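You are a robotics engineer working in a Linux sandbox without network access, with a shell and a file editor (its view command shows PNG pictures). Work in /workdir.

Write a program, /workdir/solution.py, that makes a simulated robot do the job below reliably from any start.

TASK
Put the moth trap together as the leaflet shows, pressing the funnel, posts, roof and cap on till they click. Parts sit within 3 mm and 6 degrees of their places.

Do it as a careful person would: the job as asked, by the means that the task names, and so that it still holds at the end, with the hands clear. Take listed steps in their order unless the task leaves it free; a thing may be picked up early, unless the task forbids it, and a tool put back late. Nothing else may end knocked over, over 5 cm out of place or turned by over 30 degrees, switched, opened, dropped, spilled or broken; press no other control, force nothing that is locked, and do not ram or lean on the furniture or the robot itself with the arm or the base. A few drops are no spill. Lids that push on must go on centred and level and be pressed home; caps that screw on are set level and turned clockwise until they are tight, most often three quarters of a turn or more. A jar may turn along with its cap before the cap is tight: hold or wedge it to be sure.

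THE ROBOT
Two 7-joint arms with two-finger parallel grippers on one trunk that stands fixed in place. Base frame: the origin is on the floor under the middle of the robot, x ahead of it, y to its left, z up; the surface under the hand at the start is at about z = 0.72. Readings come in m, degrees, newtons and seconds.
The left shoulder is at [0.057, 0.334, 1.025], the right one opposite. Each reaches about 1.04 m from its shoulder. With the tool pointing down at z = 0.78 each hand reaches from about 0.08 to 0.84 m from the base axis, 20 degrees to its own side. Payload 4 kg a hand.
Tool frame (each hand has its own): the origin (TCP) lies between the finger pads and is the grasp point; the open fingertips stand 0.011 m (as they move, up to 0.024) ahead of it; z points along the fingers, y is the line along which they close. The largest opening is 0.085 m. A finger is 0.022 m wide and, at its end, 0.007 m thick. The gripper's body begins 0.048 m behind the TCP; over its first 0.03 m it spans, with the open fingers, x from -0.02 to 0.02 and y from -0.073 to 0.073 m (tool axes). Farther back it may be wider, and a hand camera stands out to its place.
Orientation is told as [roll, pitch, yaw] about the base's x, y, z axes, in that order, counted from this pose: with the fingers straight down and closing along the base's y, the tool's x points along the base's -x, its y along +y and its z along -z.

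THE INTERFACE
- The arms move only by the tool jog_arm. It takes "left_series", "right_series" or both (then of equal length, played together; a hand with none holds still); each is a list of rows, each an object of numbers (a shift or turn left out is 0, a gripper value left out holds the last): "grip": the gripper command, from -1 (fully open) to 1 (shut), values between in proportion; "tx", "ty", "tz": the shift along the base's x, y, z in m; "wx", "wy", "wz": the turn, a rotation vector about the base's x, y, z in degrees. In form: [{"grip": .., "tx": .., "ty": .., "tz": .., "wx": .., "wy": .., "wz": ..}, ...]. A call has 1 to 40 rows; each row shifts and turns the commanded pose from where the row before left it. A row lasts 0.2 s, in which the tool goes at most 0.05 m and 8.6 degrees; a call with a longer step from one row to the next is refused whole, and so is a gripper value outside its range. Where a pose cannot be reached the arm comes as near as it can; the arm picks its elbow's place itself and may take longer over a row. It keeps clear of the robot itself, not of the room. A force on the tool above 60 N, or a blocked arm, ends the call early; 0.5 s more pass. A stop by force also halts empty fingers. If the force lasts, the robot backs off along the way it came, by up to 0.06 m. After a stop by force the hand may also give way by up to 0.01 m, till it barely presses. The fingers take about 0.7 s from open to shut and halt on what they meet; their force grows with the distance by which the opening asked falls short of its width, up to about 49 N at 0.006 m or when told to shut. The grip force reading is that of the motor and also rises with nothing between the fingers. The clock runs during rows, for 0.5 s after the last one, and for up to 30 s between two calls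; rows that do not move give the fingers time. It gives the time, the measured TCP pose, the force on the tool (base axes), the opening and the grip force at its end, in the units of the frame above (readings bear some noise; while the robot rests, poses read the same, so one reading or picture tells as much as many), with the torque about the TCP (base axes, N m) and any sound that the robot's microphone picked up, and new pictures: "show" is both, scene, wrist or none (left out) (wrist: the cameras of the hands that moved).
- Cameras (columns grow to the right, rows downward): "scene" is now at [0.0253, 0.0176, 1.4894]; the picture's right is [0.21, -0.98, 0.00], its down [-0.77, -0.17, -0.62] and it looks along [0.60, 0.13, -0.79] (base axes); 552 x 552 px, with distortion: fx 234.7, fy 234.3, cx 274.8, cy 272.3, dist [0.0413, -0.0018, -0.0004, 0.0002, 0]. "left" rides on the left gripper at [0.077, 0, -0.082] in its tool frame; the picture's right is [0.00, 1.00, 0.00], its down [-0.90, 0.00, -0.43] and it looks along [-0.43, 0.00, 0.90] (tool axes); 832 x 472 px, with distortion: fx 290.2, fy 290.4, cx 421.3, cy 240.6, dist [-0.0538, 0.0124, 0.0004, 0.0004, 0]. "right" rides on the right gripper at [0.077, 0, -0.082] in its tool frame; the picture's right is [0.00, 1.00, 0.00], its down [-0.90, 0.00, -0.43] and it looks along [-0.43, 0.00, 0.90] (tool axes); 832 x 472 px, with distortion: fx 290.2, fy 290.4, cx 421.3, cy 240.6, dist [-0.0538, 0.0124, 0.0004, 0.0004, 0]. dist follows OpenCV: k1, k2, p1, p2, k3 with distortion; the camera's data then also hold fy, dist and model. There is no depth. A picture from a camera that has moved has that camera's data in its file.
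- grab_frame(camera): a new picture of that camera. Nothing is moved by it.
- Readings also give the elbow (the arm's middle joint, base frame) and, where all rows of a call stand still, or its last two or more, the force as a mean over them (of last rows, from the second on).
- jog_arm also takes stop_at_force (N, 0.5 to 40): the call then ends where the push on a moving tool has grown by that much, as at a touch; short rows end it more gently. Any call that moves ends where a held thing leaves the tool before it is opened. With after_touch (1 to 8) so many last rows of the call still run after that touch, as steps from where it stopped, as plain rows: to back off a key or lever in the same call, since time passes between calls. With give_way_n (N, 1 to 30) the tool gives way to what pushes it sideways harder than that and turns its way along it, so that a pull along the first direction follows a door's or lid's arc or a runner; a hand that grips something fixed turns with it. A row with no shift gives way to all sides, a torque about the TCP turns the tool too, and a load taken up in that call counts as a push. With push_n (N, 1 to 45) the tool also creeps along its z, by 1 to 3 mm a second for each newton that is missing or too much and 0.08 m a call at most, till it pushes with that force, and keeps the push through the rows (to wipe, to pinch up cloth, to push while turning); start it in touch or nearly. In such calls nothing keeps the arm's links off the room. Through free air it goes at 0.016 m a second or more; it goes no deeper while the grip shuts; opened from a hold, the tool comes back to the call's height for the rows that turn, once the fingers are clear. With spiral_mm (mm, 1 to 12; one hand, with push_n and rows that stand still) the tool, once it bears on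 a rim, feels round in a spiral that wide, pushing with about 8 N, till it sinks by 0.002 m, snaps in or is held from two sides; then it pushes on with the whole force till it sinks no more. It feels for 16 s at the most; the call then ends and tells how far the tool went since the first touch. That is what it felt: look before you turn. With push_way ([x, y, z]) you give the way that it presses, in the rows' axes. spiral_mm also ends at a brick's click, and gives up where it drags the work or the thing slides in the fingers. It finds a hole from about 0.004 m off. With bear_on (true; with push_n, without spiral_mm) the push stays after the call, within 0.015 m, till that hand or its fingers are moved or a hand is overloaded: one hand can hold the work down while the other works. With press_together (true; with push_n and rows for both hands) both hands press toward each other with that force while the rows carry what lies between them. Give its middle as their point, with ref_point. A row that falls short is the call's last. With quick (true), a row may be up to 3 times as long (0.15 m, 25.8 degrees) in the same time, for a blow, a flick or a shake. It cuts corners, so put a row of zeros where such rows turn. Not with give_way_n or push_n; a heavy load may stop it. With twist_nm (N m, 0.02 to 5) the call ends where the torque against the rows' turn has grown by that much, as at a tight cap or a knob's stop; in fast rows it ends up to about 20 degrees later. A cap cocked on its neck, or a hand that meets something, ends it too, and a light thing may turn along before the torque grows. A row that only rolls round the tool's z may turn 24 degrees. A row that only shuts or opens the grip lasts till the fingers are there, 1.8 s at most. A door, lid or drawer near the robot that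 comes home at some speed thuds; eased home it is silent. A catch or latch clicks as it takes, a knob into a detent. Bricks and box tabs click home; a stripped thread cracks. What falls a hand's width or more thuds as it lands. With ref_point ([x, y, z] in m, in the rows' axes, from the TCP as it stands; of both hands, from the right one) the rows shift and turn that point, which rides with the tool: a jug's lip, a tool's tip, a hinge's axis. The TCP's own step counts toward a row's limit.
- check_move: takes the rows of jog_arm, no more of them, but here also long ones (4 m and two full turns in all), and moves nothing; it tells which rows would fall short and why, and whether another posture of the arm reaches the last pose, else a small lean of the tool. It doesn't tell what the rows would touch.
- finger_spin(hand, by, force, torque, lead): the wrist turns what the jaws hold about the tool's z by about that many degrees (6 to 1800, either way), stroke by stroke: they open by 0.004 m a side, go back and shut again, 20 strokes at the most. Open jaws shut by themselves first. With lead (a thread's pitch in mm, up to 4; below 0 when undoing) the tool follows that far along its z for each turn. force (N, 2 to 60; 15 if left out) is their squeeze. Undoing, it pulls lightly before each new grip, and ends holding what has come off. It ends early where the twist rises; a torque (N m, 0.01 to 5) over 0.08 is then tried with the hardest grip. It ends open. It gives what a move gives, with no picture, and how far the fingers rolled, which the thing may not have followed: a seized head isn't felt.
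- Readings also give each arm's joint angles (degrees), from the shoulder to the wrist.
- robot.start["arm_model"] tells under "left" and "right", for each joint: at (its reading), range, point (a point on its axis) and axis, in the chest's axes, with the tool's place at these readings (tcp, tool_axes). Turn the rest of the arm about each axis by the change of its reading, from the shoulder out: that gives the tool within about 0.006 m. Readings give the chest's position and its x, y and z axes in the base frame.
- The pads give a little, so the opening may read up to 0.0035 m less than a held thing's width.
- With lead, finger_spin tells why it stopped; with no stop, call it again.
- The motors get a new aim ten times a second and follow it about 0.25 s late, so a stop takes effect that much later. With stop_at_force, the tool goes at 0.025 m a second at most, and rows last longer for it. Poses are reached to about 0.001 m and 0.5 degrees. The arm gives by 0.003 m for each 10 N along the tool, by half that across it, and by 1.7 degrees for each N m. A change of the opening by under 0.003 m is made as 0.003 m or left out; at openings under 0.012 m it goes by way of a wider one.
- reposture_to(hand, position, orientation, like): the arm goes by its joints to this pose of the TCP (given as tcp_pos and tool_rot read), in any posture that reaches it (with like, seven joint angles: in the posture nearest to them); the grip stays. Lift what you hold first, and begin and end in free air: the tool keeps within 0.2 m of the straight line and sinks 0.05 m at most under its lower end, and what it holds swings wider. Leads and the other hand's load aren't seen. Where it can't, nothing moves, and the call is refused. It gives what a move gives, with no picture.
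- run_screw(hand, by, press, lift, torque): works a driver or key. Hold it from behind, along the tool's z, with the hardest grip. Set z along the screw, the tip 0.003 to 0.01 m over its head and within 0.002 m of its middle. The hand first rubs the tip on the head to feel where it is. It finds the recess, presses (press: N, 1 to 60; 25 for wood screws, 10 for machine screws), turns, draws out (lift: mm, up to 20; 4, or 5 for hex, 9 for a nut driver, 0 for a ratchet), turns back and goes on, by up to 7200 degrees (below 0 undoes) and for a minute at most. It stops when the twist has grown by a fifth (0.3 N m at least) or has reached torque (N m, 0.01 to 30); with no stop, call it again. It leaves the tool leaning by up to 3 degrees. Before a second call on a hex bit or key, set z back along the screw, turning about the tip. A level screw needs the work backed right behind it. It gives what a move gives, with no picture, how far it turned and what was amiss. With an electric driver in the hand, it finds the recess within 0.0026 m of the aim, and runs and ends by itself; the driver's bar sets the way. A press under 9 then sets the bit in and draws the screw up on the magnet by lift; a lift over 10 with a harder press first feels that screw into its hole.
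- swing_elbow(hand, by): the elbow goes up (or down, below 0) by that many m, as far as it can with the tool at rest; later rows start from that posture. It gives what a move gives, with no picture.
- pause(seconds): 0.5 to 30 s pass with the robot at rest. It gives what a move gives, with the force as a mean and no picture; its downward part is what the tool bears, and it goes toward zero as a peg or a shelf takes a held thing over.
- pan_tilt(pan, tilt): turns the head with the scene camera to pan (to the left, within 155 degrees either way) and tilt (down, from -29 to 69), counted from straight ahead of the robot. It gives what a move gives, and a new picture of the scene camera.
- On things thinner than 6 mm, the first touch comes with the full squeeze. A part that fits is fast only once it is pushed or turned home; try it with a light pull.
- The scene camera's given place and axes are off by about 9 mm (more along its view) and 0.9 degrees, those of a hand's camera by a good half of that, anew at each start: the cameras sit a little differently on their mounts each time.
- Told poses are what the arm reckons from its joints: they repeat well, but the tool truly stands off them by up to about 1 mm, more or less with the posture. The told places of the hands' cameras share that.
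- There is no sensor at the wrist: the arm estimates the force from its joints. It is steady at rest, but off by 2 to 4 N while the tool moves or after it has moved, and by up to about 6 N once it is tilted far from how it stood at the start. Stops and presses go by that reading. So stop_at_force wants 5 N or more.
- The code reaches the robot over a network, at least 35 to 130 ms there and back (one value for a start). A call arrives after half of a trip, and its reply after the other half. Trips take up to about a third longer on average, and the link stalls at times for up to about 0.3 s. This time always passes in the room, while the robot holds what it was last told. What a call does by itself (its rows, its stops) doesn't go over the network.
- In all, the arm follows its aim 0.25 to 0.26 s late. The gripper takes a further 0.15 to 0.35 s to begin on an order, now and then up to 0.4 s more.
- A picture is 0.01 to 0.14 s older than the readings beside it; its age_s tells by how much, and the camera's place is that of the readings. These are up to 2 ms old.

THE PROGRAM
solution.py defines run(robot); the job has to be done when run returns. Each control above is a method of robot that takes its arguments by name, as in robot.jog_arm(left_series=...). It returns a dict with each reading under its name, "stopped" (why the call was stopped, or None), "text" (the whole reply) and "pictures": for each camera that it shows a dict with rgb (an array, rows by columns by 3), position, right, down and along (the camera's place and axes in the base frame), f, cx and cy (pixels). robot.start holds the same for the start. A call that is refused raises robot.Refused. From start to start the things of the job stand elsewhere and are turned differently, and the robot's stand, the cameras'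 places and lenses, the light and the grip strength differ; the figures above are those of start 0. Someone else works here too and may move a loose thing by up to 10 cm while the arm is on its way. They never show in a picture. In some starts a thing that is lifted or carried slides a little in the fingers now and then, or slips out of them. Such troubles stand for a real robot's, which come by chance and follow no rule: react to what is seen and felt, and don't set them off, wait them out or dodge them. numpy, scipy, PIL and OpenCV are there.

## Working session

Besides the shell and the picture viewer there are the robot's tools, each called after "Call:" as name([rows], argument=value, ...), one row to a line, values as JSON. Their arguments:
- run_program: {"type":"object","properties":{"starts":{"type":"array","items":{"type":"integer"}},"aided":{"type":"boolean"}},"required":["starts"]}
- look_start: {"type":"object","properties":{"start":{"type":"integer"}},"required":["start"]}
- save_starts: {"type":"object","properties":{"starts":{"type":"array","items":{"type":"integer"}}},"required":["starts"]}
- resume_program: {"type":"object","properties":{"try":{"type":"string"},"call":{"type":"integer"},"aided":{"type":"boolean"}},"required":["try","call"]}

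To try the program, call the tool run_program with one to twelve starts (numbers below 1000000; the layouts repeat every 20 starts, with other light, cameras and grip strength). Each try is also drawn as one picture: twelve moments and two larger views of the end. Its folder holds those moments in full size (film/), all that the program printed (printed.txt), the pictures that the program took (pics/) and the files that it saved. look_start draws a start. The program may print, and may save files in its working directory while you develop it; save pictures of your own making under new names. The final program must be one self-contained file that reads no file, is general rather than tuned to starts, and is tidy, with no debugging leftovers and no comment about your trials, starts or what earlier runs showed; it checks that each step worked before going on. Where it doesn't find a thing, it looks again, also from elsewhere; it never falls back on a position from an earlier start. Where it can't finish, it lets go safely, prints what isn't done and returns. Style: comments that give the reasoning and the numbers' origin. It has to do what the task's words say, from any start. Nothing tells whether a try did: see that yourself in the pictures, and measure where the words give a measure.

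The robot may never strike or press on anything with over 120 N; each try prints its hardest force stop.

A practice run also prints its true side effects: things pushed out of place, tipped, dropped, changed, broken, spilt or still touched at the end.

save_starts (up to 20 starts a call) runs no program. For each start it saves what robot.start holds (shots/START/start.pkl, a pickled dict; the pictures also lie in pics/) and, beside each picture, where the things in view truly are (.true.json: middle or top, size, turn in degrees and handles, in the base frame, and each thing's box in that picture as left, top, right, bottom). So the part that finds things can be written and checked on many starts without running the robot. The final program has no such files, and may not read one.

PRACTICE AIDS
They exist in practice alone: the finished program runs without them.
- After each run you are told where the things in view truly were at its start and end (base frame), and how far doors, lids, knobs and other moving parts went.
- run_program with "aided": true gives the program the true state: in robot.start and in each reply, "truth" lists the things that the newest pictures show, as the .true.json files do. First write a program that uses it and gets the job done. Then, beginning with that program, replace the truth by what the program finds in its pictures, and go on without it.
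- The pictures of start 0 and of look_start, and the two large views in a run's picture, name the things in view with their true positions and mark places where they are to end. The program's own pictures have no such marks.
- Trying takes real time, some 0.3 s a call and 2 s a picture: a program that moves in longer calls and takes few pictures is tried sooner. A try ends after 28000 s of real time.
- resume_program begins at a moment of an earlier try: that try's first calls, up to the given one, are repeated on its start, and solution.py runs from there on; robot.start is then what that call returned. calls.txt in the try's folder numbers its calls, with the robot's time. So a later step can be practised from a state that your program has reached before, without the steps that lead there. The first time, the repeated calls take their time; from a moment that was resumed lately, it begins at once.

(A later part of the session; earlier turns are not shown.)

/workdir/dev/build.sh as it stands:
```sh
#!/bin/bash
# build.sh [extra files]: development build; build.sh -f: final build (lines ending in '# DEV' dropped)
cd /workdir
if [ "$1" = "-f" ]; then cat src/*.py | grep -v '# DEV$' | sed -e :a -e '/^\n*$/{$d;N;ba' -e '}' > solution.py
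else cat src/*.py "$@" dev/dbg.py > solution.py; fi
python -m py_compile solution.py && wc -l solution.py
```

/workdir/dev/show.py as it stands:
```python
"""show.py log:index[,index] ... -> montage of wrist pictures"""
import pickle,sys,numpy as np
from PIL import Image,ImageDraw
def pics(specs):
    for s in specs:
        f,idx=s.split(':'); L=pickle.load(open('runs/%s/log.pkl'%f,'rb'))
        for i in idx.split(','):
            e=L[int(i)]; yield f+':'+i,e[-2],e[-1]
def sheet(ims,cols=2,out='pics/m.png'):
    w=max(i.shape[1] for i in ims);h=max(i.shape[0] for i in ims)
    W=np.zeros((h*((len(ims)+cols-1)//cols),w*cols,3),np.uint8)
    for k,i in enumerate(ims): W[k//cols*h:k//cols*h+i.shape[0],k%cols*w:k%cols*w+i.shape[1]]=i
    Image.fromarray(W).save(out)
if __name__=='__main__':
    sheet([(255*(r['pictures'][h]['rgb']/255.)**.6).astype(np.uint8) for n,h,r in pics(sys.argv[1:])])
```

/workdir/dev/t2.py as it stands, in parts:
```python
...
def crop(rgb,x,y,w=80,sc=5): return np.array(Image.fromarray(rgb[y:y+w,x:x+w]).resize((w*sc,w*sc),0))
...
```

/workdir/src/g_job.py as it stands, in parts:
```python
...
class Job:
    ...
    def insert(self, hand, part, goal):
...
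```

Call:
run_program(starts=[200,201,202,203,204,205,206,207,208,209,210,211])

```text
start 200: the program ran to its end; ended at 486 s after 296 calls; force stops 0; side effects: none; picture: runs/040_start200/film.png
truly, at the start (base frame, m): trap bucket middle [0.66, 0.1, 0.77], turned -90.0 degrees; lure cage middle [0.678, 0.452, 0.756], turned -112.0 degrees; trap funnel middle [0.523, 0.3, 0.754], turned -62.0 degrees; trap post middle [0.522, -0.111, 0.758], turned -73.0 degrees; trap post middle [0.536, -0.159, 0.758], turned -73.0 degrees; trap post middle [0.55, -0.207, 0.758], turned -73.0 degrees; trap roof middle [0.742, -0.116, 0.733], turned 173.0 degrees; cage cap middle [0.59, 0.568, 0.728], turned 16.0 degrees; post rack middle [0.536, -0.159, 0.73], turned -73.0 degrees; cage stand middle [0.59, 0.48, 0.733], turned -90.0 degrees
truly, at the end (base frame, m): trap bucket middle [0.431, 0.04, 0.77], turned -87.0 degrees; lure cage middle [0.431, 0.039, 0.924], turned -174.0 degrees; trap funnel middle [0.431, 0.04, 0.845], turned -134.0 degrees; trap post middle [0.374, 0.024, 0.897], turned -13.0 degrees; trap post middle [0.445, 0.097, 0.897], turned -43.0 degrees; trap post middle [0.473, -0.001, 0.897], turned -43.0 degrees; trap roof middle [0.431, 0.04, 0.928], turned 105.0 degrees; cage cap middle [0.431, 0.039, 0.962], turned -43.0 degrees; cage stand middle [0.59, 0.48, 0.733], turned -90.0 degrees
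roof: it is not where it was
The moth trap is put together.

start 201: the program ran to its end; ended at 597 s after 330 calls; force stops 0; side effects: none; picture: runs/040_start201/film.png
truly, at the start (base frame, m): trap bucket middle [0.73, -0.154, 0.77], turned -113.0 degrees; lure cage middle [0.792, 0.211, 0.756], turned 122.0 degrees; trap funnel middle [0.61, 0.067, 0.754], turned -64.0 degrees; trap post middle [0.444, -0.169, 0.758], turned -76.0 degrees; trap post middle [0.456, -0.218, 0.758], turned -76.0 degrees; trap post middle [0.468, -0.266, 0.758], turned -76.0 degrees; trap roof middle [0.649, -0.396, 0.733], turned -155.0 degrees; cage cap middle [0.78, 0.052, 0.728], turned -66.0 degrees; post rack middle [0.456, -0.218, 0.73], turned -76.0 degrees
truly, at the end (base frame, m): trap bucket middle [0.401, -0.002, 0.77], turned -94.0 degrees; lure cage middle [0.4, -0.002, 0.924], turned 49.0 degrees; trap funnel middle [0.401, -0.002, 0.845], turned -70.0 degrees; trap post middle [0.356, 0.036, 0.897], turned -86.0 degrees; trap post middle [0.391, -0.061, 0.897], turned -71.0 degrees; trap roof middle [0.401, -0.002, 0.928], turned -70.0 degrees; cage cap middle [0.4, -0.002, 0.962], turned -47.0 degrees; cage stand middle [0.59, 0.33, 0.733], turned -90.0 degrees; post rack middle [0.456, -0.218, 0.73], turned -76.0 degrees
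bucket: it is not where it was
post 2: it slipped out of the fingers
The moth trap is put together.

start 202: the program ran to its end; ended at 405 s after 255 calls; force stops 0; side effects: none; picture: runs/040_start202/film.png
truly, at the start (base frame, m): trap bucket middle [0.456, 0.029, 0.77], turned 160.0 degrees; lure cage middle [0.785, 0.421, 0.756], turned 72.0 degrees; trap funnel middle [0.492, 0.249, 0.754], turned -8.0 degrees; trap post middle [0.508, -0.163, 0.758], turned -71.0 degrees; trap post middle [0.524, -0.21, 0.758], turned -71.0 degrees; trap post middle [0.54, -0.258, 0.758], turned -71.0 degrees; trap roof middle [0.725, -0.233, 0.733], turned 71.0 degrees; cage cap middle [0.635, 0.479, 0.728], turned -21.0 degrees; post rack middle [0.524, -0.21, 0.73], turned -71.0 degrees; cage stand middle [0.54, 0.43, 0.733], turned -90.0 degrees
truly, at the end (base frame, m): trap bucket middle [0.456, 0.028, 0.77], turned 160.0 degrees; lure cage middle [0.456, 0.028, 0.924], turned -48.0 degrees; trap funnel middle [0.456, 0.028, 0.845], turned 0.0 degrees; trap post middle [0.507, -0.001, 0.897], turned -55.0 degrees; trap post middle [0.405, -0.002, 0.897], turned -40.0 degrees; trap post middle [0.456, 0.087, 0.897], turned -40.0 degrees; trap roof middle [0.456, 0.028, 0.928], turned 121.0 degrees; cage cap middle [0.456, 0.028, 0.962], turned -65.0 degrees; cage stand middle [0.54, 0.43, 0.733], turned -90.0 degrees; post rack middle [0.524, -0.211, 0.73], turned -71.0 degrees
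The moth trap is put together.

start 203: the program ran to its end; ended at 484 s after 275 calls; force stops 0; side effects: none; picture: runs/040_start203/film.png
truly, at the start (base frame, m): trap bucket middle [0.428, -0.123, 0.77], turned 108.0 degrees; lure cage middle [0.664, -0.001, 0.756], turned 171.0 degrees; trap funnel middle [0.567, 0.153, 0.754], turned 93.0 degrees; trap post middle [0.43, -0.298, 0.758], turned -74.0 degrees; trap post middle [0.444, -0.347, 0.758], turned -74.0 degrees; trap post middle [0.457, -0.395, 0.758], turned -74.0 degrees; trap roof middle [0.676, -0.326, 0.733], turned -90.0 degrees; cage cap middle [0.425, 0.016, 0.728], turned -180.0 degrees; post rack middle [0.444, -0.347, 0.73], turned -74.0 degrees; cage stand middle [0.54, 0.28, 0.733], turned -90.0 degrees
truly, at the end (base frame, m): trap bucket middle [0.43, -0.123, 0.77], turned 108.0 degrees; lure cage middle [0.43, -0.123, 0.924], turned 137.0 degrees; trap funnel middle [0.43, -0.123, 0.845], turned 61.0 degrees; trap post middle [0.378, -0.094, 0.897], turned -88.0 degrees; trap post middle [0.431, -0.182, 0.897], turned -58.0 degrees; trap post middle [0.48, -0.092, 0.897], turned -28.0 degrees; trap roof middle [0.43, -0.123, 0.928], turned -59.0 degrees; cage cap middle [0.43, -0.123, 0.962], turned -178.0 degrees; post rack middle [0.444, -0.347, 0.73], turned -74.0 degrees; cage stand middle [0.54, 0.28, 0.733], turned -90.0 degrees
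funnel: it is not where it was
The moth trap is put together.

start 204: the program ran to its end; ended at 499 s after 308 calls; force stops 0; side effects: none; picture: runs/040_start204/film.png
truly, at the start (base frame, m): trap bucket middle [0.693, 0.06, 0.77], turned -173.0 degrees; lure cage middle [0.772, 0.485, 0.756], turned -168.0 degrees; trap funnel middle [0.688, 0.257, 0.754], turned 3.0 degrees; trap post middle [0.647, -0.085, 0.758], turned -106.0 degrees; trap post middle [0.634, -0.133, 0.758], turned -106.0 degrees; trap post middle [0.621, -0.181, 0.758], turned -106.0 degrees; trap roof middle [0.879, -0.245, 0.733], turned 6.0 degrees; cage cap middle [0.585, 0.451, 0.728], turned -155.0 degrees; post rack middle [0.634, -0.133, 0.73], turned -106.0 degrees
truly, at the end (base frame, m): trap bucket middle [0.468, -0.003, 0.77], turned -174.0 degrees; lure cage middle [0.468, -0.003, 0.924], turned 71.0 degrees; trap funnel middle [0.468, -0.003, 0.845], turned -74.0 degrees; trap post middle [0.426, 0.039, 0.897], turned -91.0 degrees; trap post middle [0.525, 0.013, 0.897], turned -90.0 degrees; trap post middle [0.454, -0.06, 0.897], turned -90.0 degrees; trap roof middle [0.468, -0.003, 0.928], turned 46.0 degrees; cage cap middle [0.468, -0.003, 0.962], turned 146.0 degrees; cage stand middle [0.69, 0.48, 0.733], turned -90.0 degrees
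bucket: it is not where it was
The moth trap is put together.

start 205: the program ran to its end; ended at 405 s after 268 calls; force stops 0; side effects: none; picture: runs/040_start205/film.png
truly, at the start (base frame, m): trap bucket middle [0.586, -0.123, 0.77], turned 94.0 degrees; lure cage middle [0.734, 0.29, 0.756], turned -145.0 degrees; trap funnel middle [0.586, 0.128, 0.754], turned -88.0 degrees; trap post middle [0.416, -0.172, 0.758], turned -112.0 degrees; trap post middle [0.397, -0.218, 0.758], turned -112.0 degrees; trap post middle [0.379, -0.265, 0.758], turned -112.0 degrees; trap roof middle [0.643, -0.424, 0.733], turned -172.0 degrees; cage cap middle [0.368, -0.013, 0.728], turned -2.0 degrees; cage stand middle [0.54, 0.28, 0.733], turned -90.0 degrees; post rack middle [0.397, -0.218, 0.73], turned -112.0 degrees; leaflet middle [0.909, -0.025, 0.853], turned -94.0 degrees
truly, at the end (base frame, m): trap bucket middle [0.379, 0.128, 0.77], turned 111.0 degrees; lure cage middle [0.379, 0.129, 0.924], turned -142.0 degrees; trap funnel middle [0.379, 0.128, 0.845], turned -70.0 degrees; trap post middle [0.435, 0.149, 0.897], turned -75.0 degrees; trap post middle [0.334, 0.166, 0.897], turned -62.0 degrees; trap post middle [0.369, 0.07, 0.897], turned -78.0 degrees; trap roof middle [0.379, 0.128, 0.928], turned -70.0 degrees; cage cap middle [0.379, 0.129, 0.962], turned 2.0 degrees; cage stand middle [0.54, 0.28, 0.733], turned -90.0 degrees; post rack middle [0.397, -0.218, 0.73], turned -112.0 degrees
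The moth trap is put together.

start 206: the program ran to its end; ended at 545 s after 316 calls; force stops 0; side effects: none; picture: runs/040_start206/film.png
truly, at the start (base frame, m): trap bucket middle [0.499, 0.045, 0.77], turned 96.0 degrees; lure cage middle [0.647, 0.3, 0.756], turned -156.0 degrees; trap funnel middle [0.424, 0.302, 0.754], turned 163.0 degrees; trap post middle [0.58, -0.086, 0.758], turned -85.0 degrees; trap post middle [0.584, -0.136, 0.758], turned -85.0 degrees; trap post middle [0.589, -0.186, 0.758], turned -85.0 degrees; trap roof middle [0.842, -0.191, 0.733], turned 177.0 degrees; cage cap middle [0.721, 0.388, 0.728], turned -26.0 degrees; post rack middle [0.584, -0.136, 0.73], turned -85.0 degrees; cage stand middle [0.54, 0.48, 0.733], turned -90.0 degrees
truly, at the end (base frame, m): trap bucket middle [0.498, 0.042, 0.77], turned 96.0 degrees; lure cage middle [0.497, 0.042, 0.924], turned 175.0 degrees; trap funnel middle [0.498, 0.042, 0.845], turned 122.0 degrees; trap post middle [0.448, 0.011, 0.897], turned -128.0 degrees; trap post middle [0.55, 0.014, 0.897], turned -69.0 degrees; trap post middle [0.496, 0.101, 0.897], turned -54.0 degrees; trap roof middle [0.498, 0.042, 0.928], turned -118.0 degrees; cage cap middle [0.497, 0.042, 0.962], turned -24.0 degrees; cage stand middle [0.54, 0.48, 0.733], turned -90.0 degrees
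post 3: it is not where it was
roof: it slipped out of the fingers
The moth trap is put together.

start 207: the program ran to its end; ended at 429 s after 263 calls; force stops 0; side effects: none; picture: runs/040_start207/film.png
truly, at the start (base frame, m): trap bucket middle [0.722, 0.054, 0.77], turned 145.0 degrees; lure cage middle [0.74, 0.303, 0.756], turned 128.0 degrees; trap funnel middle [0.445, 0.075, 0.754], turned 50.0 degrees; trap post middle [0.633, -0.3, 0.758], turned -79.0 degrees; trap post middle [0.643, -0.349, 0.758], turned -79.0 degrees; trap post middle [0.653, -0.398, 0.758], turned -79.0 degrees; trap roof middle [0.873, -0.393, 0.733], turned -7.0 degrees; cage cap middle [0.538, 0.317, 0.728], turned -130.0 degrees; post rack middle [0.643, -0.349, 0.73], turned -79.0 degrees; cage stand middle [0.64, 0.33, 0.733], turned -90.0 degrees
truly, at the end (base frame, m): trap bucket middle [0.378, -0.121, 0.77], turned 125.0 degrees; lure cage middle [0.378, -0.121, 0.924], turned 31.0 degrees; trap funnel middle [0.378, -0.121, 0.845], turned 41.0 degrees; trap post middle [0.436, -0.109, 0.897], turned -53.0 degrees; trap post middle [0.359, -0.177, 0.897], turned -52.0 degrees; trap post middle [0.339, -0.077, 0.897], turned -37.0 degrees; trap roof middle [0.378, -0.121, 0.928], turned 41.0 degrees; cage cap middle [0.378, -0.121, 0.962], turned -150.0 degrees; post rack middle [0.643, -0.349, 0.73], turned -78.0 degrees; cage stand middle [0.64, 0.33, 0.733], turned -90.0 degrees
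The moth trap is put together.

start 208: the program ran to its end; ended at 410 s after 266 calls; force stops 0; side effects: none; picture: runs/040_start208/film.png
truly, at the start (base frame, m): trap bucket middle [0.606, -0.063, 0.77], turned 14.0 degrees; lure cage middle [0.561, 0.128, 0.756], turned -147.0 degrees; trap funnel middle [0.718, 0.189, 0.754], turned -11.0 degrees; trap post middle [0.605, -0.231, 0.758], turned -94.0 degrees; trap post middle [0.601, -0.281, 0.758], turned -94.0 degrees; trap post middle [0.597, -0.331, 0.758], turned -94.0 degrees; trap roof middle [0.797, -0.309, 0.733], turned -91.0 degrees; cage cap middle [0.558, 0.249, 0.728], turned 143.0 degrees; post rack middle [0.601, -0.281, 0.73], turned -94.0 degrees; cage stand middle [0.64, 0.38, 0.733], turned -90.0 degrees; leaflet middle [0.943, 0.115, 0.853], turned -89.0 degrees
truly, at the end (base frame, m): trap bucket middle [0.459, -0.009, 0.77], turned 17.0 degrees; lure cage middle [0.46, -0.009, 0.924], turned 152.0 degrees; trap funnel middle [0.459, -0.009, 0.845], turned -75.0 degrees; trap post middle [0.444, -0.066, 0.897], turned -79.0 degrees; trap post middle [0.418, 0.032, 0.897], turned -49.0 degrees; trap post middle [0.516, 0.006, 0.897], turned -66.0 degrees; trap roof middle [0.459, -0.009, 0.928], turned -75.0 degrees; cage cap middle [0.46, -0.009, 0.962], turned 113.0 degrees; cage stand middle [0.64, 0.38, 0.733], turned -90.0 degrees; post rack middle [0.601, -0.281, 0.73], turned -94.0 degrees
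The moth trap is put together.

start 209: the program ran to its end; ended at 483 s after 300 calls; force stops 0; side effects: none; picture: runs/040_start209/film.png
truly, at the start (base frame, m): trap bucket middle [0.701, 0.124, 0.77], turned 30.0 degrees; lure cage middle [0.521, 0.279, 0.756], turned -170.0 degrees; trap funnel middle [0.736, 0.344, 0.754], turned 10.0 degrees; trap post middle [0.556, -0.079, 0.758], turned -112.0 degrees; trap post middle [0.537, -0.126, 0.758], turned -112.0 degrees; trap post middle [0.518, -0.172, 0.758], turned -112.0 degrees; trap roof middle [0.725, -0.197, 0.733], turned 148.0 degrees; cage cap middle [0.775, 0.485, 0.728], turned -119.0 degrees; post rack middle [0.537, -0.126, 0.73], turned -112.0 degrees; cage stand middle [0.59, 0.48, 0.733], turned -90.0 degrees
truly, at the end (base frame, m): trap bucket middle [0.427, 0.037, 0.77], turned 8.0 degrees; lure cage middle [0.427, 0.037, 0.924], turned 164.0 degrees; trap funnel middle [0.427, 0.037, 0.845], turned -65.0 degrees; trap post middle [0.379, 0.071, 0.897], turned -56.0 degrees; trap post middle [0.422, -0.022, 0.897], turned -88.0 degrees; trap roof middle [0.427, 0.037, 0.928], turned 175.0 degrees; cage cap middle [0.427, 0.037, 0.962], turned -127.0 degrees; cage stand middle [0.59, 0.48, 0.733], turned -90.0 degrees
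cap: the fingers did not close on it properly
The moth trap is put together.

start 210: the program ran to its end; ended at 509 s after 289 calls; force stops 0; side effects: none; picture: runs/040_start210/film.png
truly, at the start (base frame, m): trap bucket middle [0.613, -0.169, 0.77], turned -8.0 degrees; lure cage middle [0.844, 0.338, 0.756], turned 100.0 degrees; trap funnel middle [0.686, 0.153, 0.754], turned 4.0 degrees; trap post middle [0.517, -0.291, 0.758], turned -91.0 degrees; trap post middle [0.516, -0.341, 0.758], turned -91.0 degrees; trap post middle [0.515, -0.391, 0.758], turned -91.0 degrees; trap roof middle [0.703, -0.427, 0.733], turned -129.0 degrees; cage cap middle [0.653, -0.018, 0.728], turned 92.0 degrees; post rack middle [0.516, -0.341, 0.73], turned -91.0 degrees
truly, at the end (base frame, m): trap bucket middle [0.444, -0.034, 0.77], turned -25.0 degrees; lure cage middle [0.444, -0.034, 0.924], turned -7.0 degrees; trap funnel middle [0.444, -0.034, 0.845], turned -79.0 degrees; trap post middle [0.424, -0.09, 0.897], turned -51.0 degrees; trap roof middle [0.444, -0.034, 0.928], turned -79.0 degrees; cage cap middle [0.444, -0.034, 0.962], turned 133.0 degrees; post rack middle [0.516, -0.341, 0.73], turned -91.0 degrees; cage stand middle [0.64, 0.28, 0.733], turned -90.0 degrees
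bucket: it is not where it was
The moth trap is put together.

start 211: the program ran to its end; ended at 739 s after 405 calls; force stops 0; side effects: none; picture: runs/040_start211/film.png
truly, at the start (base frame, m): trap bucket middle [0.669, 0.081, 0.77], turned -70.0 degrees; lure cage middle [0.53, 0.107, 0.756], turned -121.0 degrees; trap funnel middle [0.384, 0.147, 0.754], turned 167.0 degrees; trap post middle [0.443, -0.073, 0.758], turned -81.0 degrees; trap post middle [0.451, -0.123, 0.758], turned -81.0 degrees; trap post middle [0.459, -0.172, 0.758], turned -81.0 degrees; trap roof middle [0.638, -0.164, 0.733], turned 34.0 degrees; cage cap middle [0.806, 0.467, 0.728], turned 38.0 degrees; cage stand middle [0.59, 0.38, 0.733], turned -90.0 degrees; post rack middle [0.451, -0.123, 0.73], turned -81.0 degrees
truly, at the end (base frame, m): trap bucket middle [0.38, 0.091, 0.77], turned -70.0 degrees; lure cage middle [0.38, 0.091, 0.924], turned -90.0 degrees; trap funnel middle [0.38, 0.091, 0.845], turned 60.0 degrees; trap roof middle [0.38, 0.091, 0.928], turned 59.0 degrees; cage cap middle [0.38, 0.091, 0.962], turned -80.0 degrees; cage stand middle [0.59, 0.38, 0.733], turned -90.0 degrees
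funnel: it is not where it was
roof: it slipped out of the fingers
cap: it slipped out of the fingers
The moth trap is put together.
```

```bash
cd /workdir; ls runs/040_start209 runs/040_start209/pics | tail -30; tail -75 runs/040_start209/calls.txt | cut -c1-170 | head -50
```

```text
272_left.json
272_left.png
274_left.json
274_left.png
287_left.json
287_left.png
289_left.json
289_left.png
291_left.json
291_left.png
293_left.json
293_left.png
298_right.json
298_right.png
300_right.json
300_right.png
302_right.json
302_right.png
304_right.json
304_right.png
310_left.json
310_left.png
312_left.json
312_left.png
322_left.json
322_left.png
324_left.json
324_left.png
338_left.json
338_left.png
226 348.3 s jog_arm
227 349.1 s jog_arm
228 349.9 s jog_arm
229 350.8 s jog_arm
230 357.5 s jog_arm
231 358.9 s jog_arm
232 360.1 s jog_arm
233 360.2 s grab_frame
234 361.2 s check_move
235 362.5 s jog_arm
236 370.3 s jog_arm
237 370.4 s grab_frame
238 372.1 s jog_arm
239 372.2 s grab_frame
240 373.1 s jog_arm
241 373.9 s jog_arm
242 374.7 s jog_arm
243 375.5 s jog_arm
244 376.4 s jog_arm
245 379.1 s jog_arm
246 381.0 s jog_arm
247 382.6 s jog_arm
248 390.2 s jog_arm
249 392.8 s jog_arm
250 394.6 s jog_arm
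251 394.7 s grab_frame
252 397.2 s jog_arm
253 397.3 s grab_frame
254 402.0 s jog_arm
255 402.1 s grab_frame
256 404.8 s jog_arm
257 404.9 s grab_frame
258 409.2 s jog_arm
259 411.8 s jog_arm
260 413.8 s jog_arm
261 413.9 s grab_frame
262 416.4 s jog_arm
263 416.5 s grab_frame
264 421.2 s jog_arm
265 421.2 s grab_frame
266 423.9 s jog_arm
267 424.0 s grab_frame
268 435.4 s jog_arm
269 435.5 s check_move
270 437.1 s jog_arm
271 441.8 s jog_arm
272 441.9 s grab_frame
273 443.6 s jog_arm
274 443.7 s grab_frame
275 444.7 s jog_arm
```

View /workdir/runs/040_start211/film.png

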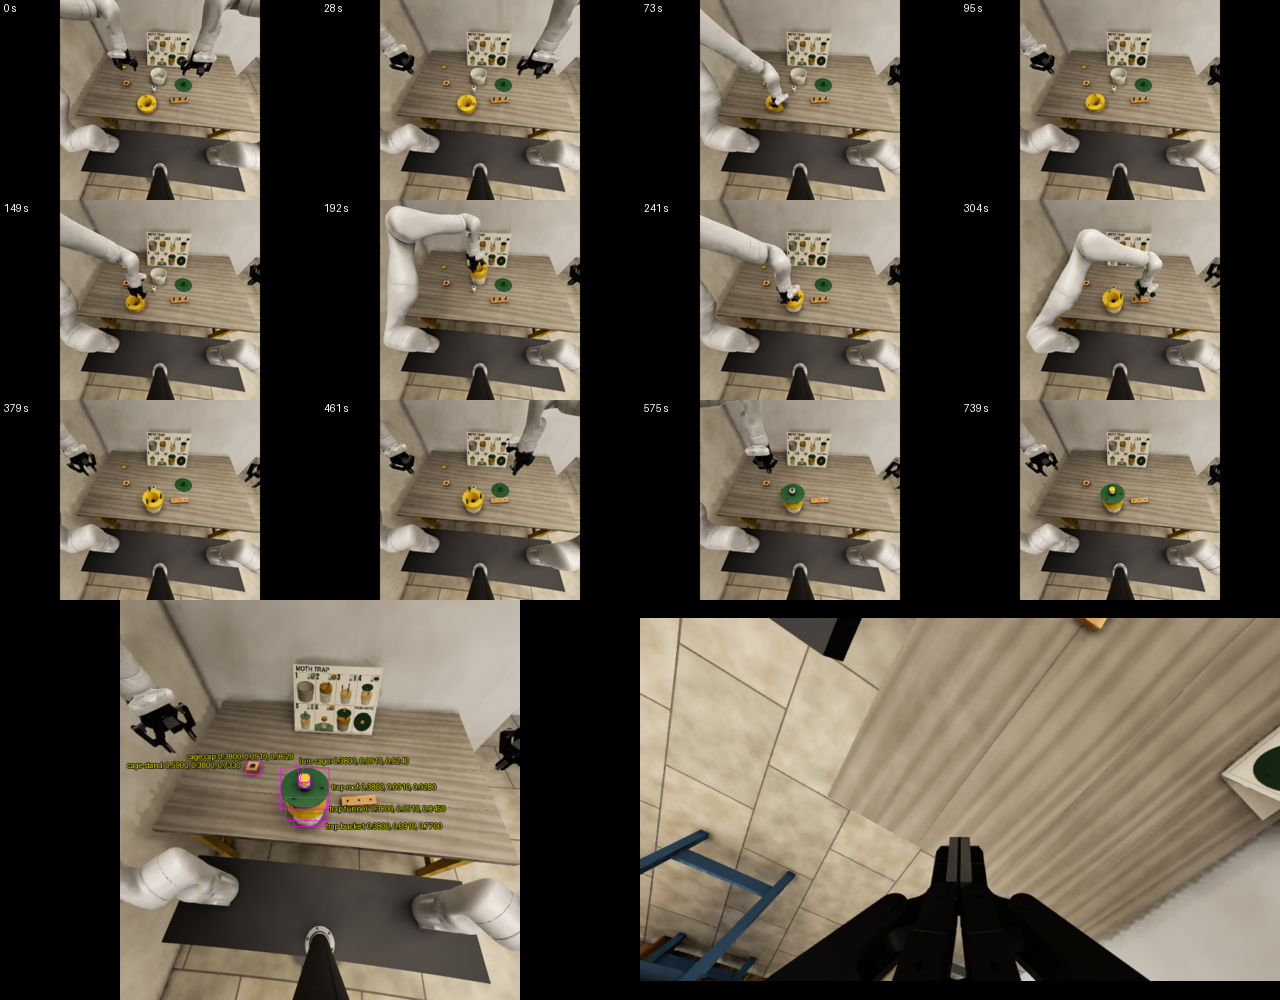

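```bash
cd /workdir && python - <<'E'
import sys; sys.path.insert(0,'dev')
from show import sheet
import numpy as np
from PIL import Image
sheet([np.array(Image.open(f'runs/040_start209/pics/{n}_left.png').convert('RGB').crop((170,20,670,420))) for n in ('272','274','322','324')],4)
E
```

```text
(no output)
```

View /workdir/pics/m.png

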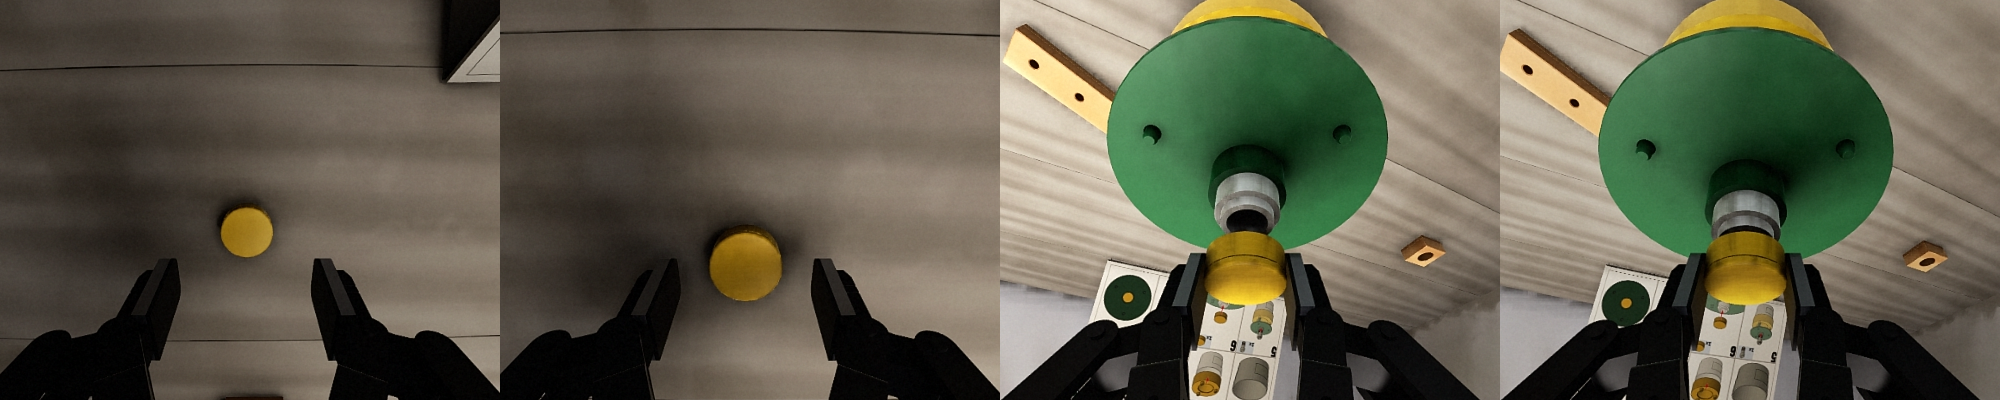

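```bash
cd /workdir; dev/build.sh
```

```text
1728 solution.py
```

Call:
run_program(starts=[209,156,157,158,159,160,161,162,163,164,165,166])

```text
start 209: the program ran to its end; ended at 410 s after 260 calls; force stops 0; side effects: none; picture: runs/041_start209/film.png
truly, at the start (base frame, m): trap bucket middle [0.701, 0.124, 0.77], turned 30.0 degrees; lure cage middle [0.521, 0.279, 0.756], turned -170.0 degrees; trap funnel middle [0.736, 0.344, 0.754], turned 10.0 degrees; trap post middle [0.556, -0.079, 0.758], turned -112.0 degrees; trap post middle [0.537, -0.126, 0.758], turned -112.0 degrees; trap post middle [0.518, -0.172, 0.758], turned -112.0 degrees; trap roof middle [0.725, -0.197, 0.733], turned 148.0 degrees; cage cap middle [0.775, 0.485, 0.728], turned -119.0 degrees; post rack middle [0.537, -0.126, 0.73], turned -112.0 degrees; cage stand middle [0.59, 0.48, 0.733], turned -90.0 degrees
truly, at the end (base frame, m): trap bucket middle [0.426, 0.038, 0.77], turned 8.0 degrees; lure cage middle [0.426, 0.037, 0.924], turned 152.0 degrees; trap funnel middle [0.426, 0.038, 0.845], turned -64.0 degrees; trap post middle [0.378, 0.071, 0.897], turned -56.0 degrees; trap post middle [0.422, -0.021, 0.897], turned -87.0 degrees; trap post middle [0.48, 0.063, 0.897], turned -88.0 degrees; trap roof middle [0.426, 0.038, 0.928], turned 175.0 degrees; cage cap middle [0.426, 0.037, 0.962], turned 131.0 degrees; cage stand middle [0.59, 0.48, 0.733], turned -90.0 degrees
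The moth trap is put together.
calls 261 cpu 36

start 156: the program ran to its end; ended at 503 s after 297 calls; force stops 0; side effects: none; picture: runs/041_start156/film.png
truly, at the start (base frame, m): trap bucket middle [0.652, -0.018, 0.77], turned 178.0 degrees; lure cage middle [0.803, 0.188, 0.756], turned 58.0 degrees; trap funnel middle [0.629, 0.23, 0.754], turned 16.0 degrees; trap post middle [0.52, -0.097, 0.758], turned -83.0 degrees; trap post middle [0.526, -0.146, 0.758], turned -83.0 degrees; trap post middle [0.532, -0.196, 0.758], turned -83.0 degrees; trap roof middle [0.724, -0.267, 0.733], turned -119.0 degrees; cage cap middle [0.841, 0.293, 0.728], turned -126.0 degrees; post rack middle [0.526, -0.146, 0.73], turned -83.0 degrees; cage stand middle [0.59, 0.43, 0.733], turned -90.0 degrees
truly, at the end (base frame, m): trap bucket middle [0.523, 0.018, 0.77], turned -176.0 degrees; lure cage middle [0.523, 0.018, 0.924], turned -16.0 degrees; trap funnel middle [0.523, 0.018, 0.845], turned -59.0 degrees; trap post middle [0.471, 0.046, 0.897], turned -83.0 degrees; trap post middle [0.574, 0.048, 0.897], turned -92.0 degrees; trap post middle [0.524, -0.041, 0.897], turned -68.0 degrees; trap roof middle [0.523, 0.018, 0.928], turned -59.0 degrees; cage cap middle [0.523, 0.018, 0.962], turned 146.0 degrees; cage stand middle [0.59, 0.43, 0.733], turned -90.0 degrees
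bucket: it slipped out of the fingers
The moth trap is put together.
calls 298 cpu 69

start 157: the program ran to its end; ended at 526 s after 308 calls; force stops 0; side effects: none; picture: runs/041_start157/film.png
truly, at the start (base frame, m): trap bucket middle [0.684, -0.162, 0.77], turned -75.0 degrees; lure cage middle [0.638, 0.202, 0.756], turned -81.0 degrees; trap funnel middle [0.66, 0.04, 0.754], turned -13.0 degrees; trap post middle [0.436, -0.2, 0.758], turned -59.0 degrees; trap post middle [0.461, -0.243, 0.758], turned -59.0 degrees; trap post middle [0.487, -0.286, 0.758], turned -59.0 degrees; trap roof middle [0.627, -0.473, 0.733], turned -89.0 degrees; cage cap middle [0.835, 0.189, 0.728], turned 74.0 degrees; post rack middle [0.461, -0.243, 0.73], turned -59.0 degrees; cage stand middle [0.59, 0.28, 0.733], turned -90.0 degrees
truly, at the end (base frame, m): trap bucket middle [0.448, -0.019, 0.77], turned -50.0 degrees; lure cage middle [0.448, -0.019, 0.924], turned -106.0 degrees; trap funnel middle [0.448, -0.019, 0.845], turned -70.0 degrees; trap post middle [0.437, -0.077, 0.897], turned -55.0 degrees; trap post middle [0.503, 0.001, 0.897], turned -39.0 degrees; trap roof middle [0.448, -0.019, 0.928], turned -70.0 degrees; cage cap middle [0.448, -0.019, 0.962], turned -37.0 degrees; post rack middle [0.461, -0.243, 0.73], turned -59.0 degrees; cage stand middle [0.59, 0.28, 0.733], turned -90.0 degrees
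bucket: it slipped out of the fingers
The moth trap is put together.
calls 309 cpu 70

start 158: the program ran to its end; ended at 410 s after 269 calls; force stops 0; side effects: none; picture: runs/041_start158/film.png
truly, at the start (base frame, m): trap bucket middle [0.574, -0.036, 0.77], turned -125.0 degrees; lure cage middle [0.605, 0.428, 0.756], turned 164.0 degrees; trap funnel middle [0.643, 0.235, 0.754], turned 153.0 degrees; trap post middle [0.617, -0.194, 0.758], turned -82.0 degrees; trap post middle [0.624, -0.243, 0.758], turned -82.0 degrees; trap post middle [0.631, -0.293, 0.758], turned -82.0 degrees; trap roof middle [0.826, -0.149, 0.733], turned 60.0 degrees; cage cap middle [0.654, 0.49, 0.728], turned -72.0 degrees; post rack middle [0.624, -0.243, 0.73], turned -82.0 degrees
truly, at the end (base frame, m): trap bucket middle [0.471, 0.0, 0.77], turned -125.0 degrees; lure cage middle [0.47, 0.0, 0.924], turned 104.0 degrees; trap funnel middle [0.471, 0.0, 0.845], turned 164.0 degrees; trap post middle [0.528, 0.014, 0.897], turned -55.0 degrees; trap post middle [0.454, -0.057, 0.897], turned -70.0 degrees; trap post middle [0.43, 0.043, 0.897], turned -39.0 degrees; trap roof middle [0.471, 0.0, 0.928], turned 164.0 degrees; cage cap middle [0.47, 0.0, 0.962], turned -133.0 degrees; cage stand middle [0.69, 0.38, 0.733], turned -90.0 degrees; post rack middle [0.624, -0.243, 0.73], turned -82.0 degrees
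The moth trap is put together.
calls 270 cpu 32

start 159: the program ran to its end; ended at 421 s after 262 calls; force stops 0; side effects: none; picture: runs/041_start159/film.png
truly, at the start (base frame, m): trap bucket middle [0.643, 0.02, 0.77], turned -3.0 degrees; lure cage middle [0.767, 0.232, 0.756], turned -66.0 degrees; trap funnel middle [0.583, 0.215, 0.754], turned 180.0 degrees; trap post middle [0.444, -0.098, 0.758], turned -90.0 degrees; trap post middle [0.445, -0.148, 0.758], turned -90.0 degrees; trap post middle [0.445, -0.198, 0.758], turned -90.0 degrees; trap roof middle [0.604, -0.211, 0.733], turned 77.0 degrees; cage cap middle [0.447, 0.361, 0.728], turned -170.0 degrees; cage stand middle [0.54, 0.38, 0.733], turned -90.0 degrees; post rack middle [0.445, -0.148, 0.73], turned -90.0 degrees
truly, at the end (base frame, m): trap bucket middle [0.398, 0.069, 0.77], turned 15.0 degrees; lure cage middle [0.398, 0.069, 0.924], turned -155.0 degrees; trap funnel middle [0.398, 0.069, 0.845], turned 168.0 degrees; trap post middle [0.455, 0.087, 0.897], turned -71.0 degrees; trap post middle [0.386, 0.011, 0.897], turned -55.0 degrees; trap post middle [0.355, 0.109, 0.897], turned -41.0 degrees; trap roof middle [0.398, 0.069, 0.928], turned 168.0 degrees; cage cap middle [0.398, 0.069, 0.962], turned 103.0 degrees; cage stand middle [0.54, 0.38, 0.733], turned -90.0 degrees; post rack middle [0.444, -0.148, 0.73], turned -90.0 degrees
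The moth trap is put together.
calls 263 cpu 37

start 160: the program ran to its end; ended at 418 s after 261 calls; force stops 0; side effects: none; picture: runs/041_start160/film.png
truly, at the start (base frame, m): trap bucket middle [0.66, 0.1, 0.77], turned -90.0 degrees; lure cage middle [0.678, 0.452, 0.756], turned -112.0 degrees; trap funnel middle [0.523, 0.3, 0.754], turned -62.0 degrees; trap post middle [0.522, -0.111, 0.758], turned -73.0 degrees; trap post middle [0.536, -0.159, 0.758], turned -73.0 degrees; trap post middle [0.551, -0.207, 0.758], turned -73.0 degrees; trap roof middle [0.742, -0.116, 0.733], turned 173.0 degrees; cage cap middle [0.59, 0.568, 0.728], turned 16.0 degrees; post rack middle [0.536, -0.159, 0.73], turned -73.0 degrees; cage stand middle [0.59, 0.48, 0.733], turned -90.0 degrees
truly, at the end (base frame, m): trap bucket middle [0.43, 0.041, 0.77], turned -87.0 degrees; lure cage middle [0.43, 0.04, 0.924], turned -173.0 degrees; trap funnel middle [0.43, 0.041, 0.845], turned -134.0 degrees; trap post middle [0.373, 0.025, 0.897], turned -13.0 degrees; trap post middle [0.444, 0.098, 0.897], turned -12.0 degrees; trap post middle [0.472, 0.0, 0.897], turned -43.0 degrees; trap roof middle [0.43, 0.041, 0.928], turned -134.0 degrees; cage cap middle [0.43, 0.04, 0.962], turned -35.0 degrees; cage stand middle [0.59, 0.48, 0.733], turned -90.0 degrees
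The moth trap is put together.
calls 262 cpu 32

start 161: the program ran to its end; ended at 654 s after 357 calls; force stops 0; side effects: none; picture: runs/041_start161/film.png
truly, at the start (base frame, m): trap bucket middle [0.73, -0.154, 0.77], turned -113.0 degrees; lure cage middle [0.792, 0.211, 0.756], turned 122.0 degrees; trap funnel middle [0.61, 0.067, 0.754], turned -64.0 degrees; trap post middle [0.444, -0.169, 0.758], turned -76.0 degrees; trap post middle [0.456, -0.218, 0.758], turned -76.0 degrees; trap post middle [0.468, -0.266, 0.758], turned -76.0 degrees; trap roof middle [0.649, -0.396, 0.733], turned -155.0 degrees; cage cap middle [0.78, 0.053, 0.728], turned -66.0 degrees; post rack middle [0.456, -0.218, 0.73], turned -76.0 degrees
truly, at the end (base frame, m): trap bucket middle [0.404, 0.009, 0.77], turned -74.0 degrees; lure cage middle [0.404, 0.009, 0.924], turned 41.0 degrees; trap funnel middle [0.404, 0.009, 0.845], turned -80.0 degrees; trap post middle [0.384, -0.047, 0.897], turned -81.0 degrees; trap post middle [0.462, 0.02, 0.897], turned -51.0 degrees; trap post middle [0.366, 0.054, 0.897], turned -35.0 degrees; trap roof middle [0.404, 0.009, 0.928], turned -80.0 degrees; cage cap middle [0.404, 0.009, 0.962], turned 125.0 degrees; cage stand middle [0.59, 0.33, 0.733], turned -90.0 degrees; post rack middle [0.456, -0.218, 0.73], turned -76.0 degrees
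bucket: it slipped out of the fingers
cap: it slipped out of the fingers
The moth trap is put together.
calls 358 cpu 98

start 162: the program ran to its end; ended at 454 s after 277 calls; force stops 0; side effects: none; picture: runs/041_start162/film.png
truly, at the start (base frame, m): trap bucket middle [0.456, 0.029, 0.77], turned 160.0 degrees; lure cage middle [0.785, 0.421, 0.756], turned 72.0 degrees; trap funnel middle [0.492, 0.249, 0.754], turned -8.0 degrees; trap post middle [0.508, -0.163, 0.758], turned -71.0 degrees; trap post middle [0.524, -0.21, 0.758], turned -71.0 degrees; trap post middle [0.54, -0.258, 0.758], turned -71.0 degrees; trap roof middle [0.725, -0.233, 0.733], turned 71.0 degrees; cage cap middle [0.634, 0.479, 0.728], turned -21.0 degrees; post rack middle [0.524, -0.21, 0.73], turned -71.0 degrees
truly, at the end (base frame, m): trap bucket middle [0.456, 0.03, 0.77], turned 160.0 degrees; lure cage middle [0.456, 0.029, 0.924], turned -51.0 degrees; trap funnel middle [0.456, 0.03, 0.845], turned 1.0 degrees; trap post middle [0.507, 0.001, 0.897], turned -72.0 degrees; trap post middle [0.405, 0.0, 0.897], turned -41.0 degrees; trap post middle [0.455, 0.089, 0.897], turned -40.0 degrees; trap roof middle [0.456, 0.03, 0.928], turned 120.0 degrees; cage cap middle [0.456, 0.029, 0.962], turned -51.0 degrees; cage stand middle [0.54, 0.43, 0.733], turned -90.0 degrees; post rack middle [0.524, -0.21, 0.73], turned -71.0 degrees
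roof: it is not where it was
The moth trap is put together.
calls 278 cpu 58

start 163: the program ran to its end; ended at 372 s after 241 calls; force stops 0; side effects: none; picture: runs/041_start163/film.png
truly, at the start (base frame, m): trap bucket middle [0.428, -0.123, 0.77], turned 108.0 degrees; lure cage middle [0.664, -0.001, 0.756], turned 171.0 degrees; trap funnel middle [0.567, 0.153, 0.754], turned 93.0 degrees; trap post middle [0.43, -0.298, 0.758], turned -74.0 degrees; trap post middle [0.444, -0.347, 0.758], turned -74.0 degrees; trap post middle [0.457, -0.395, 0.758], turned -74.0 degrees; trap roof middle [0.676, -0.326, 0.733], turned -90.0 degrees; cage cap middle [0.425, 0.016, 0.728], turned -180.0 degrees; post rack middle [0.444, -0.347, 0.73], turned -74.0 degrees; cage stand middle [0.54, 0.28, 0.733], turned -90.0 degrees
truly, at the end (base frame, m): trap bucket middle [0.431, -0.121, 0.77], turned 108.0 degrees; lure cage middle [0.43, -0.12, 0.924], turned 134.0 degrees; trap funnel middle [0.431, -0.121, 0.845], turned 48.0 degrees; trap post middle [0.387, -0.081, 0.897], turned -86.0 degrees; trap post middle [0.487, -0.102, 0.897], turned -41.0 degrees; trap post middle [0.419, -0.178, 0.897], turned -11.0 degrees; trap roof middle [0.431, -0.121, 0.928], turned -72.0 degrees; cage cap middle [0.43, -0.12, 0.962], turned -177.0 degrees; post rack middle [0.444, -0.347, 0.73], turned -74.0 degrees; cage stand middle [0.54, 0.28, 0.733], turned -90.0 degrees
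The moth trap is put together.
calls 242 cpu 37

start 164: the program ran to its end; ended at 1094 s after 487 calls; force stops 0; side effects: none; picture: runs/041_start164/film.png
truly, at the start (base frame, m): trap bucket middle [0.693, 0.06, 0.77], turned -173.0 degrees; lure cage middle [0.772, 0.485, 0.756], turned -168.0 degrees; trap funnel middle [0.688, 0.258, 0.754], turned 4.0 degrees; trap post middle [0.647, -0.085, 0.758], turned -106.0 degrees; trap post middle [0.634, -0.133, 0.758], turned -106.0 degrees; trap post middle [0.621, -0.181, 0.758], turned -106.0 degrees; trap roof middle [0.879, -0.245, 0.733], turned 6.0 degrees; cage cap middle [0.585, 0.451, 0.728], turned -155.0 degrees; post rack middle [0.634, -0.133, 0.73], turned -106.0 degrees
truly, at the end (base frame, m): trap bucket middle [0.468, -0.002, 0.77], turned -176.0 degrees; lure cage middle [0.468, -0.003, 0.924], turned 55.0 degrees; trap funnel middle [0.468, -0.002, 0.845], turned -75.0 degrees; trap post middle [0.427, 0.04, 0.897], turned -91.0 degrees; trap post middle [0.525, 0.013, 0.897], turned -91.0 degrees; trap post middle [0.452, -0.059, 0.897], turned -91.0 degrees; trap roof middle [0.468, -0.002, 0.928], turned 45.0 degrees; cage cap middle [0.468, -0.003, 0.962], turned 100.0 degrees; cage stand middle [0.69, 0.48, 0.733], turned -90.0 degrees
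lure cage: it slipped out of the fingers
lure cage: no hand can get at it
lure cage: no hand can get at it
lure cage: no hand can get at it
lure cage: no hand can get at it
lure cage: no hand can get at it
lure cage: it slipped out of the fingers
cap: it is not where it was
The moth trap is put together.
calls 488 cpu 388

start 165: the program ran to its end; ended at 498 s after 306 calls; force stops 0; side effects: none; picture: runs/041_start165/film.png
truly, at the start (base frame, m): trap bucket middle [0.586, -0.123, 0.77], turned 94.0 degrees; lure cage middle [0.734, 0.29, 0.756], turned -145.0 degrees; trap funnel middle [0.586, 0.128, 0.754], turned -88.0 degrees; trap post middle [0.416, -0.172, 0.758], turned -112.0 degrees; trap post middle [0.397, -0.218, 0.758], turned -112.0 degrees; trap post middle [0.379, -0.265, 0.758], turned -112.0 degrees; trap roof middle [0.643, -0.424, 0.733], turned -172.0 degrees; cage cap middle [0.368, -0.013, 0.728], turned -2.0 degrees; post rack middle [0.397, -0.218, 0.73], turned -112.0 degrees; cage stand middle [0.54, 0.28, 0.733], turned -90.0 degrees
truly, at the end (base frame, m): trap bucket middle [0.381, 0.126, 0.77], turned 107.0 degrees; lure cage middle [0.381, 0.126, 0.924], turned 154.0 degrees; trap funnel middle [0.381, 0.126, 0.845], turned -72.0 degrees; trap post middle [0.437, 0.145, 0.897], turned -78.0 degrees; trap post middle [0.337, 0.165, 0.897], turned -64.0 degrees; trap post middle [0.369, 0.068, 0.897], turned -79.0 degrees; trap roof middle [0.381, 0.126, 0.928], turned -72.0 degrees; cage cap middle [0.381, 0.126, 0.962], turned 3.0 degrees; cage stand middle [0.54, 0.28, 0.733], turned -90.0 degrees; post rack middle [0.397, -0.218, 0.73], turned -112.0 degrees
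funnel: it slipped out of the fingers
The moth trap is put together.
calls 307 cpu 68

start 166: the program ran to its end; ended at 367 s after 248 calls; force stops 0; side effects: none; picture: runs/041_start166/film.png
truly, at the start (base frame, m): trap bucket middle [0.499, 0.044, 0.77], turned 96.0 degrees; lure cage middle [0.647, 0.3, 0.756], turned -156.0 degrees; trap funnel middle [0.424, 0.302, 0.754], turned 163.0 degrees; trap post middle [0.58, -0.086, 0.758], turned -85.0 degrees; trap post middle [0.584, -0.136, 0.758], turned -85.0 degrees; trap post middle [0.589, -0.186, 0.758], turned -85.0 degrees; trap roof middle [0.842, -0.191, 0.733], turned 177.0 degrees; cage cap middle [0.721, 0.388, 0.728], turned -26.0 degrees; post rack middle [0.584, -0.136, 0.73], turned -85.0 degrees; cage stand middle [0.54, 0.48, 0.733], turned -90.0 degrees
truly, at the end (base frame, m): trap bucket middle [0.498, 0.043, 0.77], turned 96.0 degrees; lure cage middle [0.498, 0.043, 0.924], turned 165.0 degrees; trap funnel middle [0.498, 0.043, 0.845], turned 120.0 degrees; trap post middle [0.447, 0.013, 0.897], turned -40.0 degrees; trap post middle [0.498, 0.102, 0.897], turned -55.0 degrees; trap post middle [0.55, 0.014, 0.897], turned -70.0 degrees; trap roof middle [0.498, 0.043, 0.928], turned -120.0 degrees; cage cap middle [0.498, 0.043, 0.962], turned -27.0 degrees; cage stand middle [0.54, 0.48, 0.733], turned -90.0 degrees
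The moth trap is put together.
calls 249 cpu 29
```

```bash
cd /workdir && dev/build.sh -f; cmp solution.py /tmp/final_v1.py; grep -B5 -A12 "did not close" runs/041_start209/notes.txt | cut -c1-200
```

```text
1683 solution.py
```

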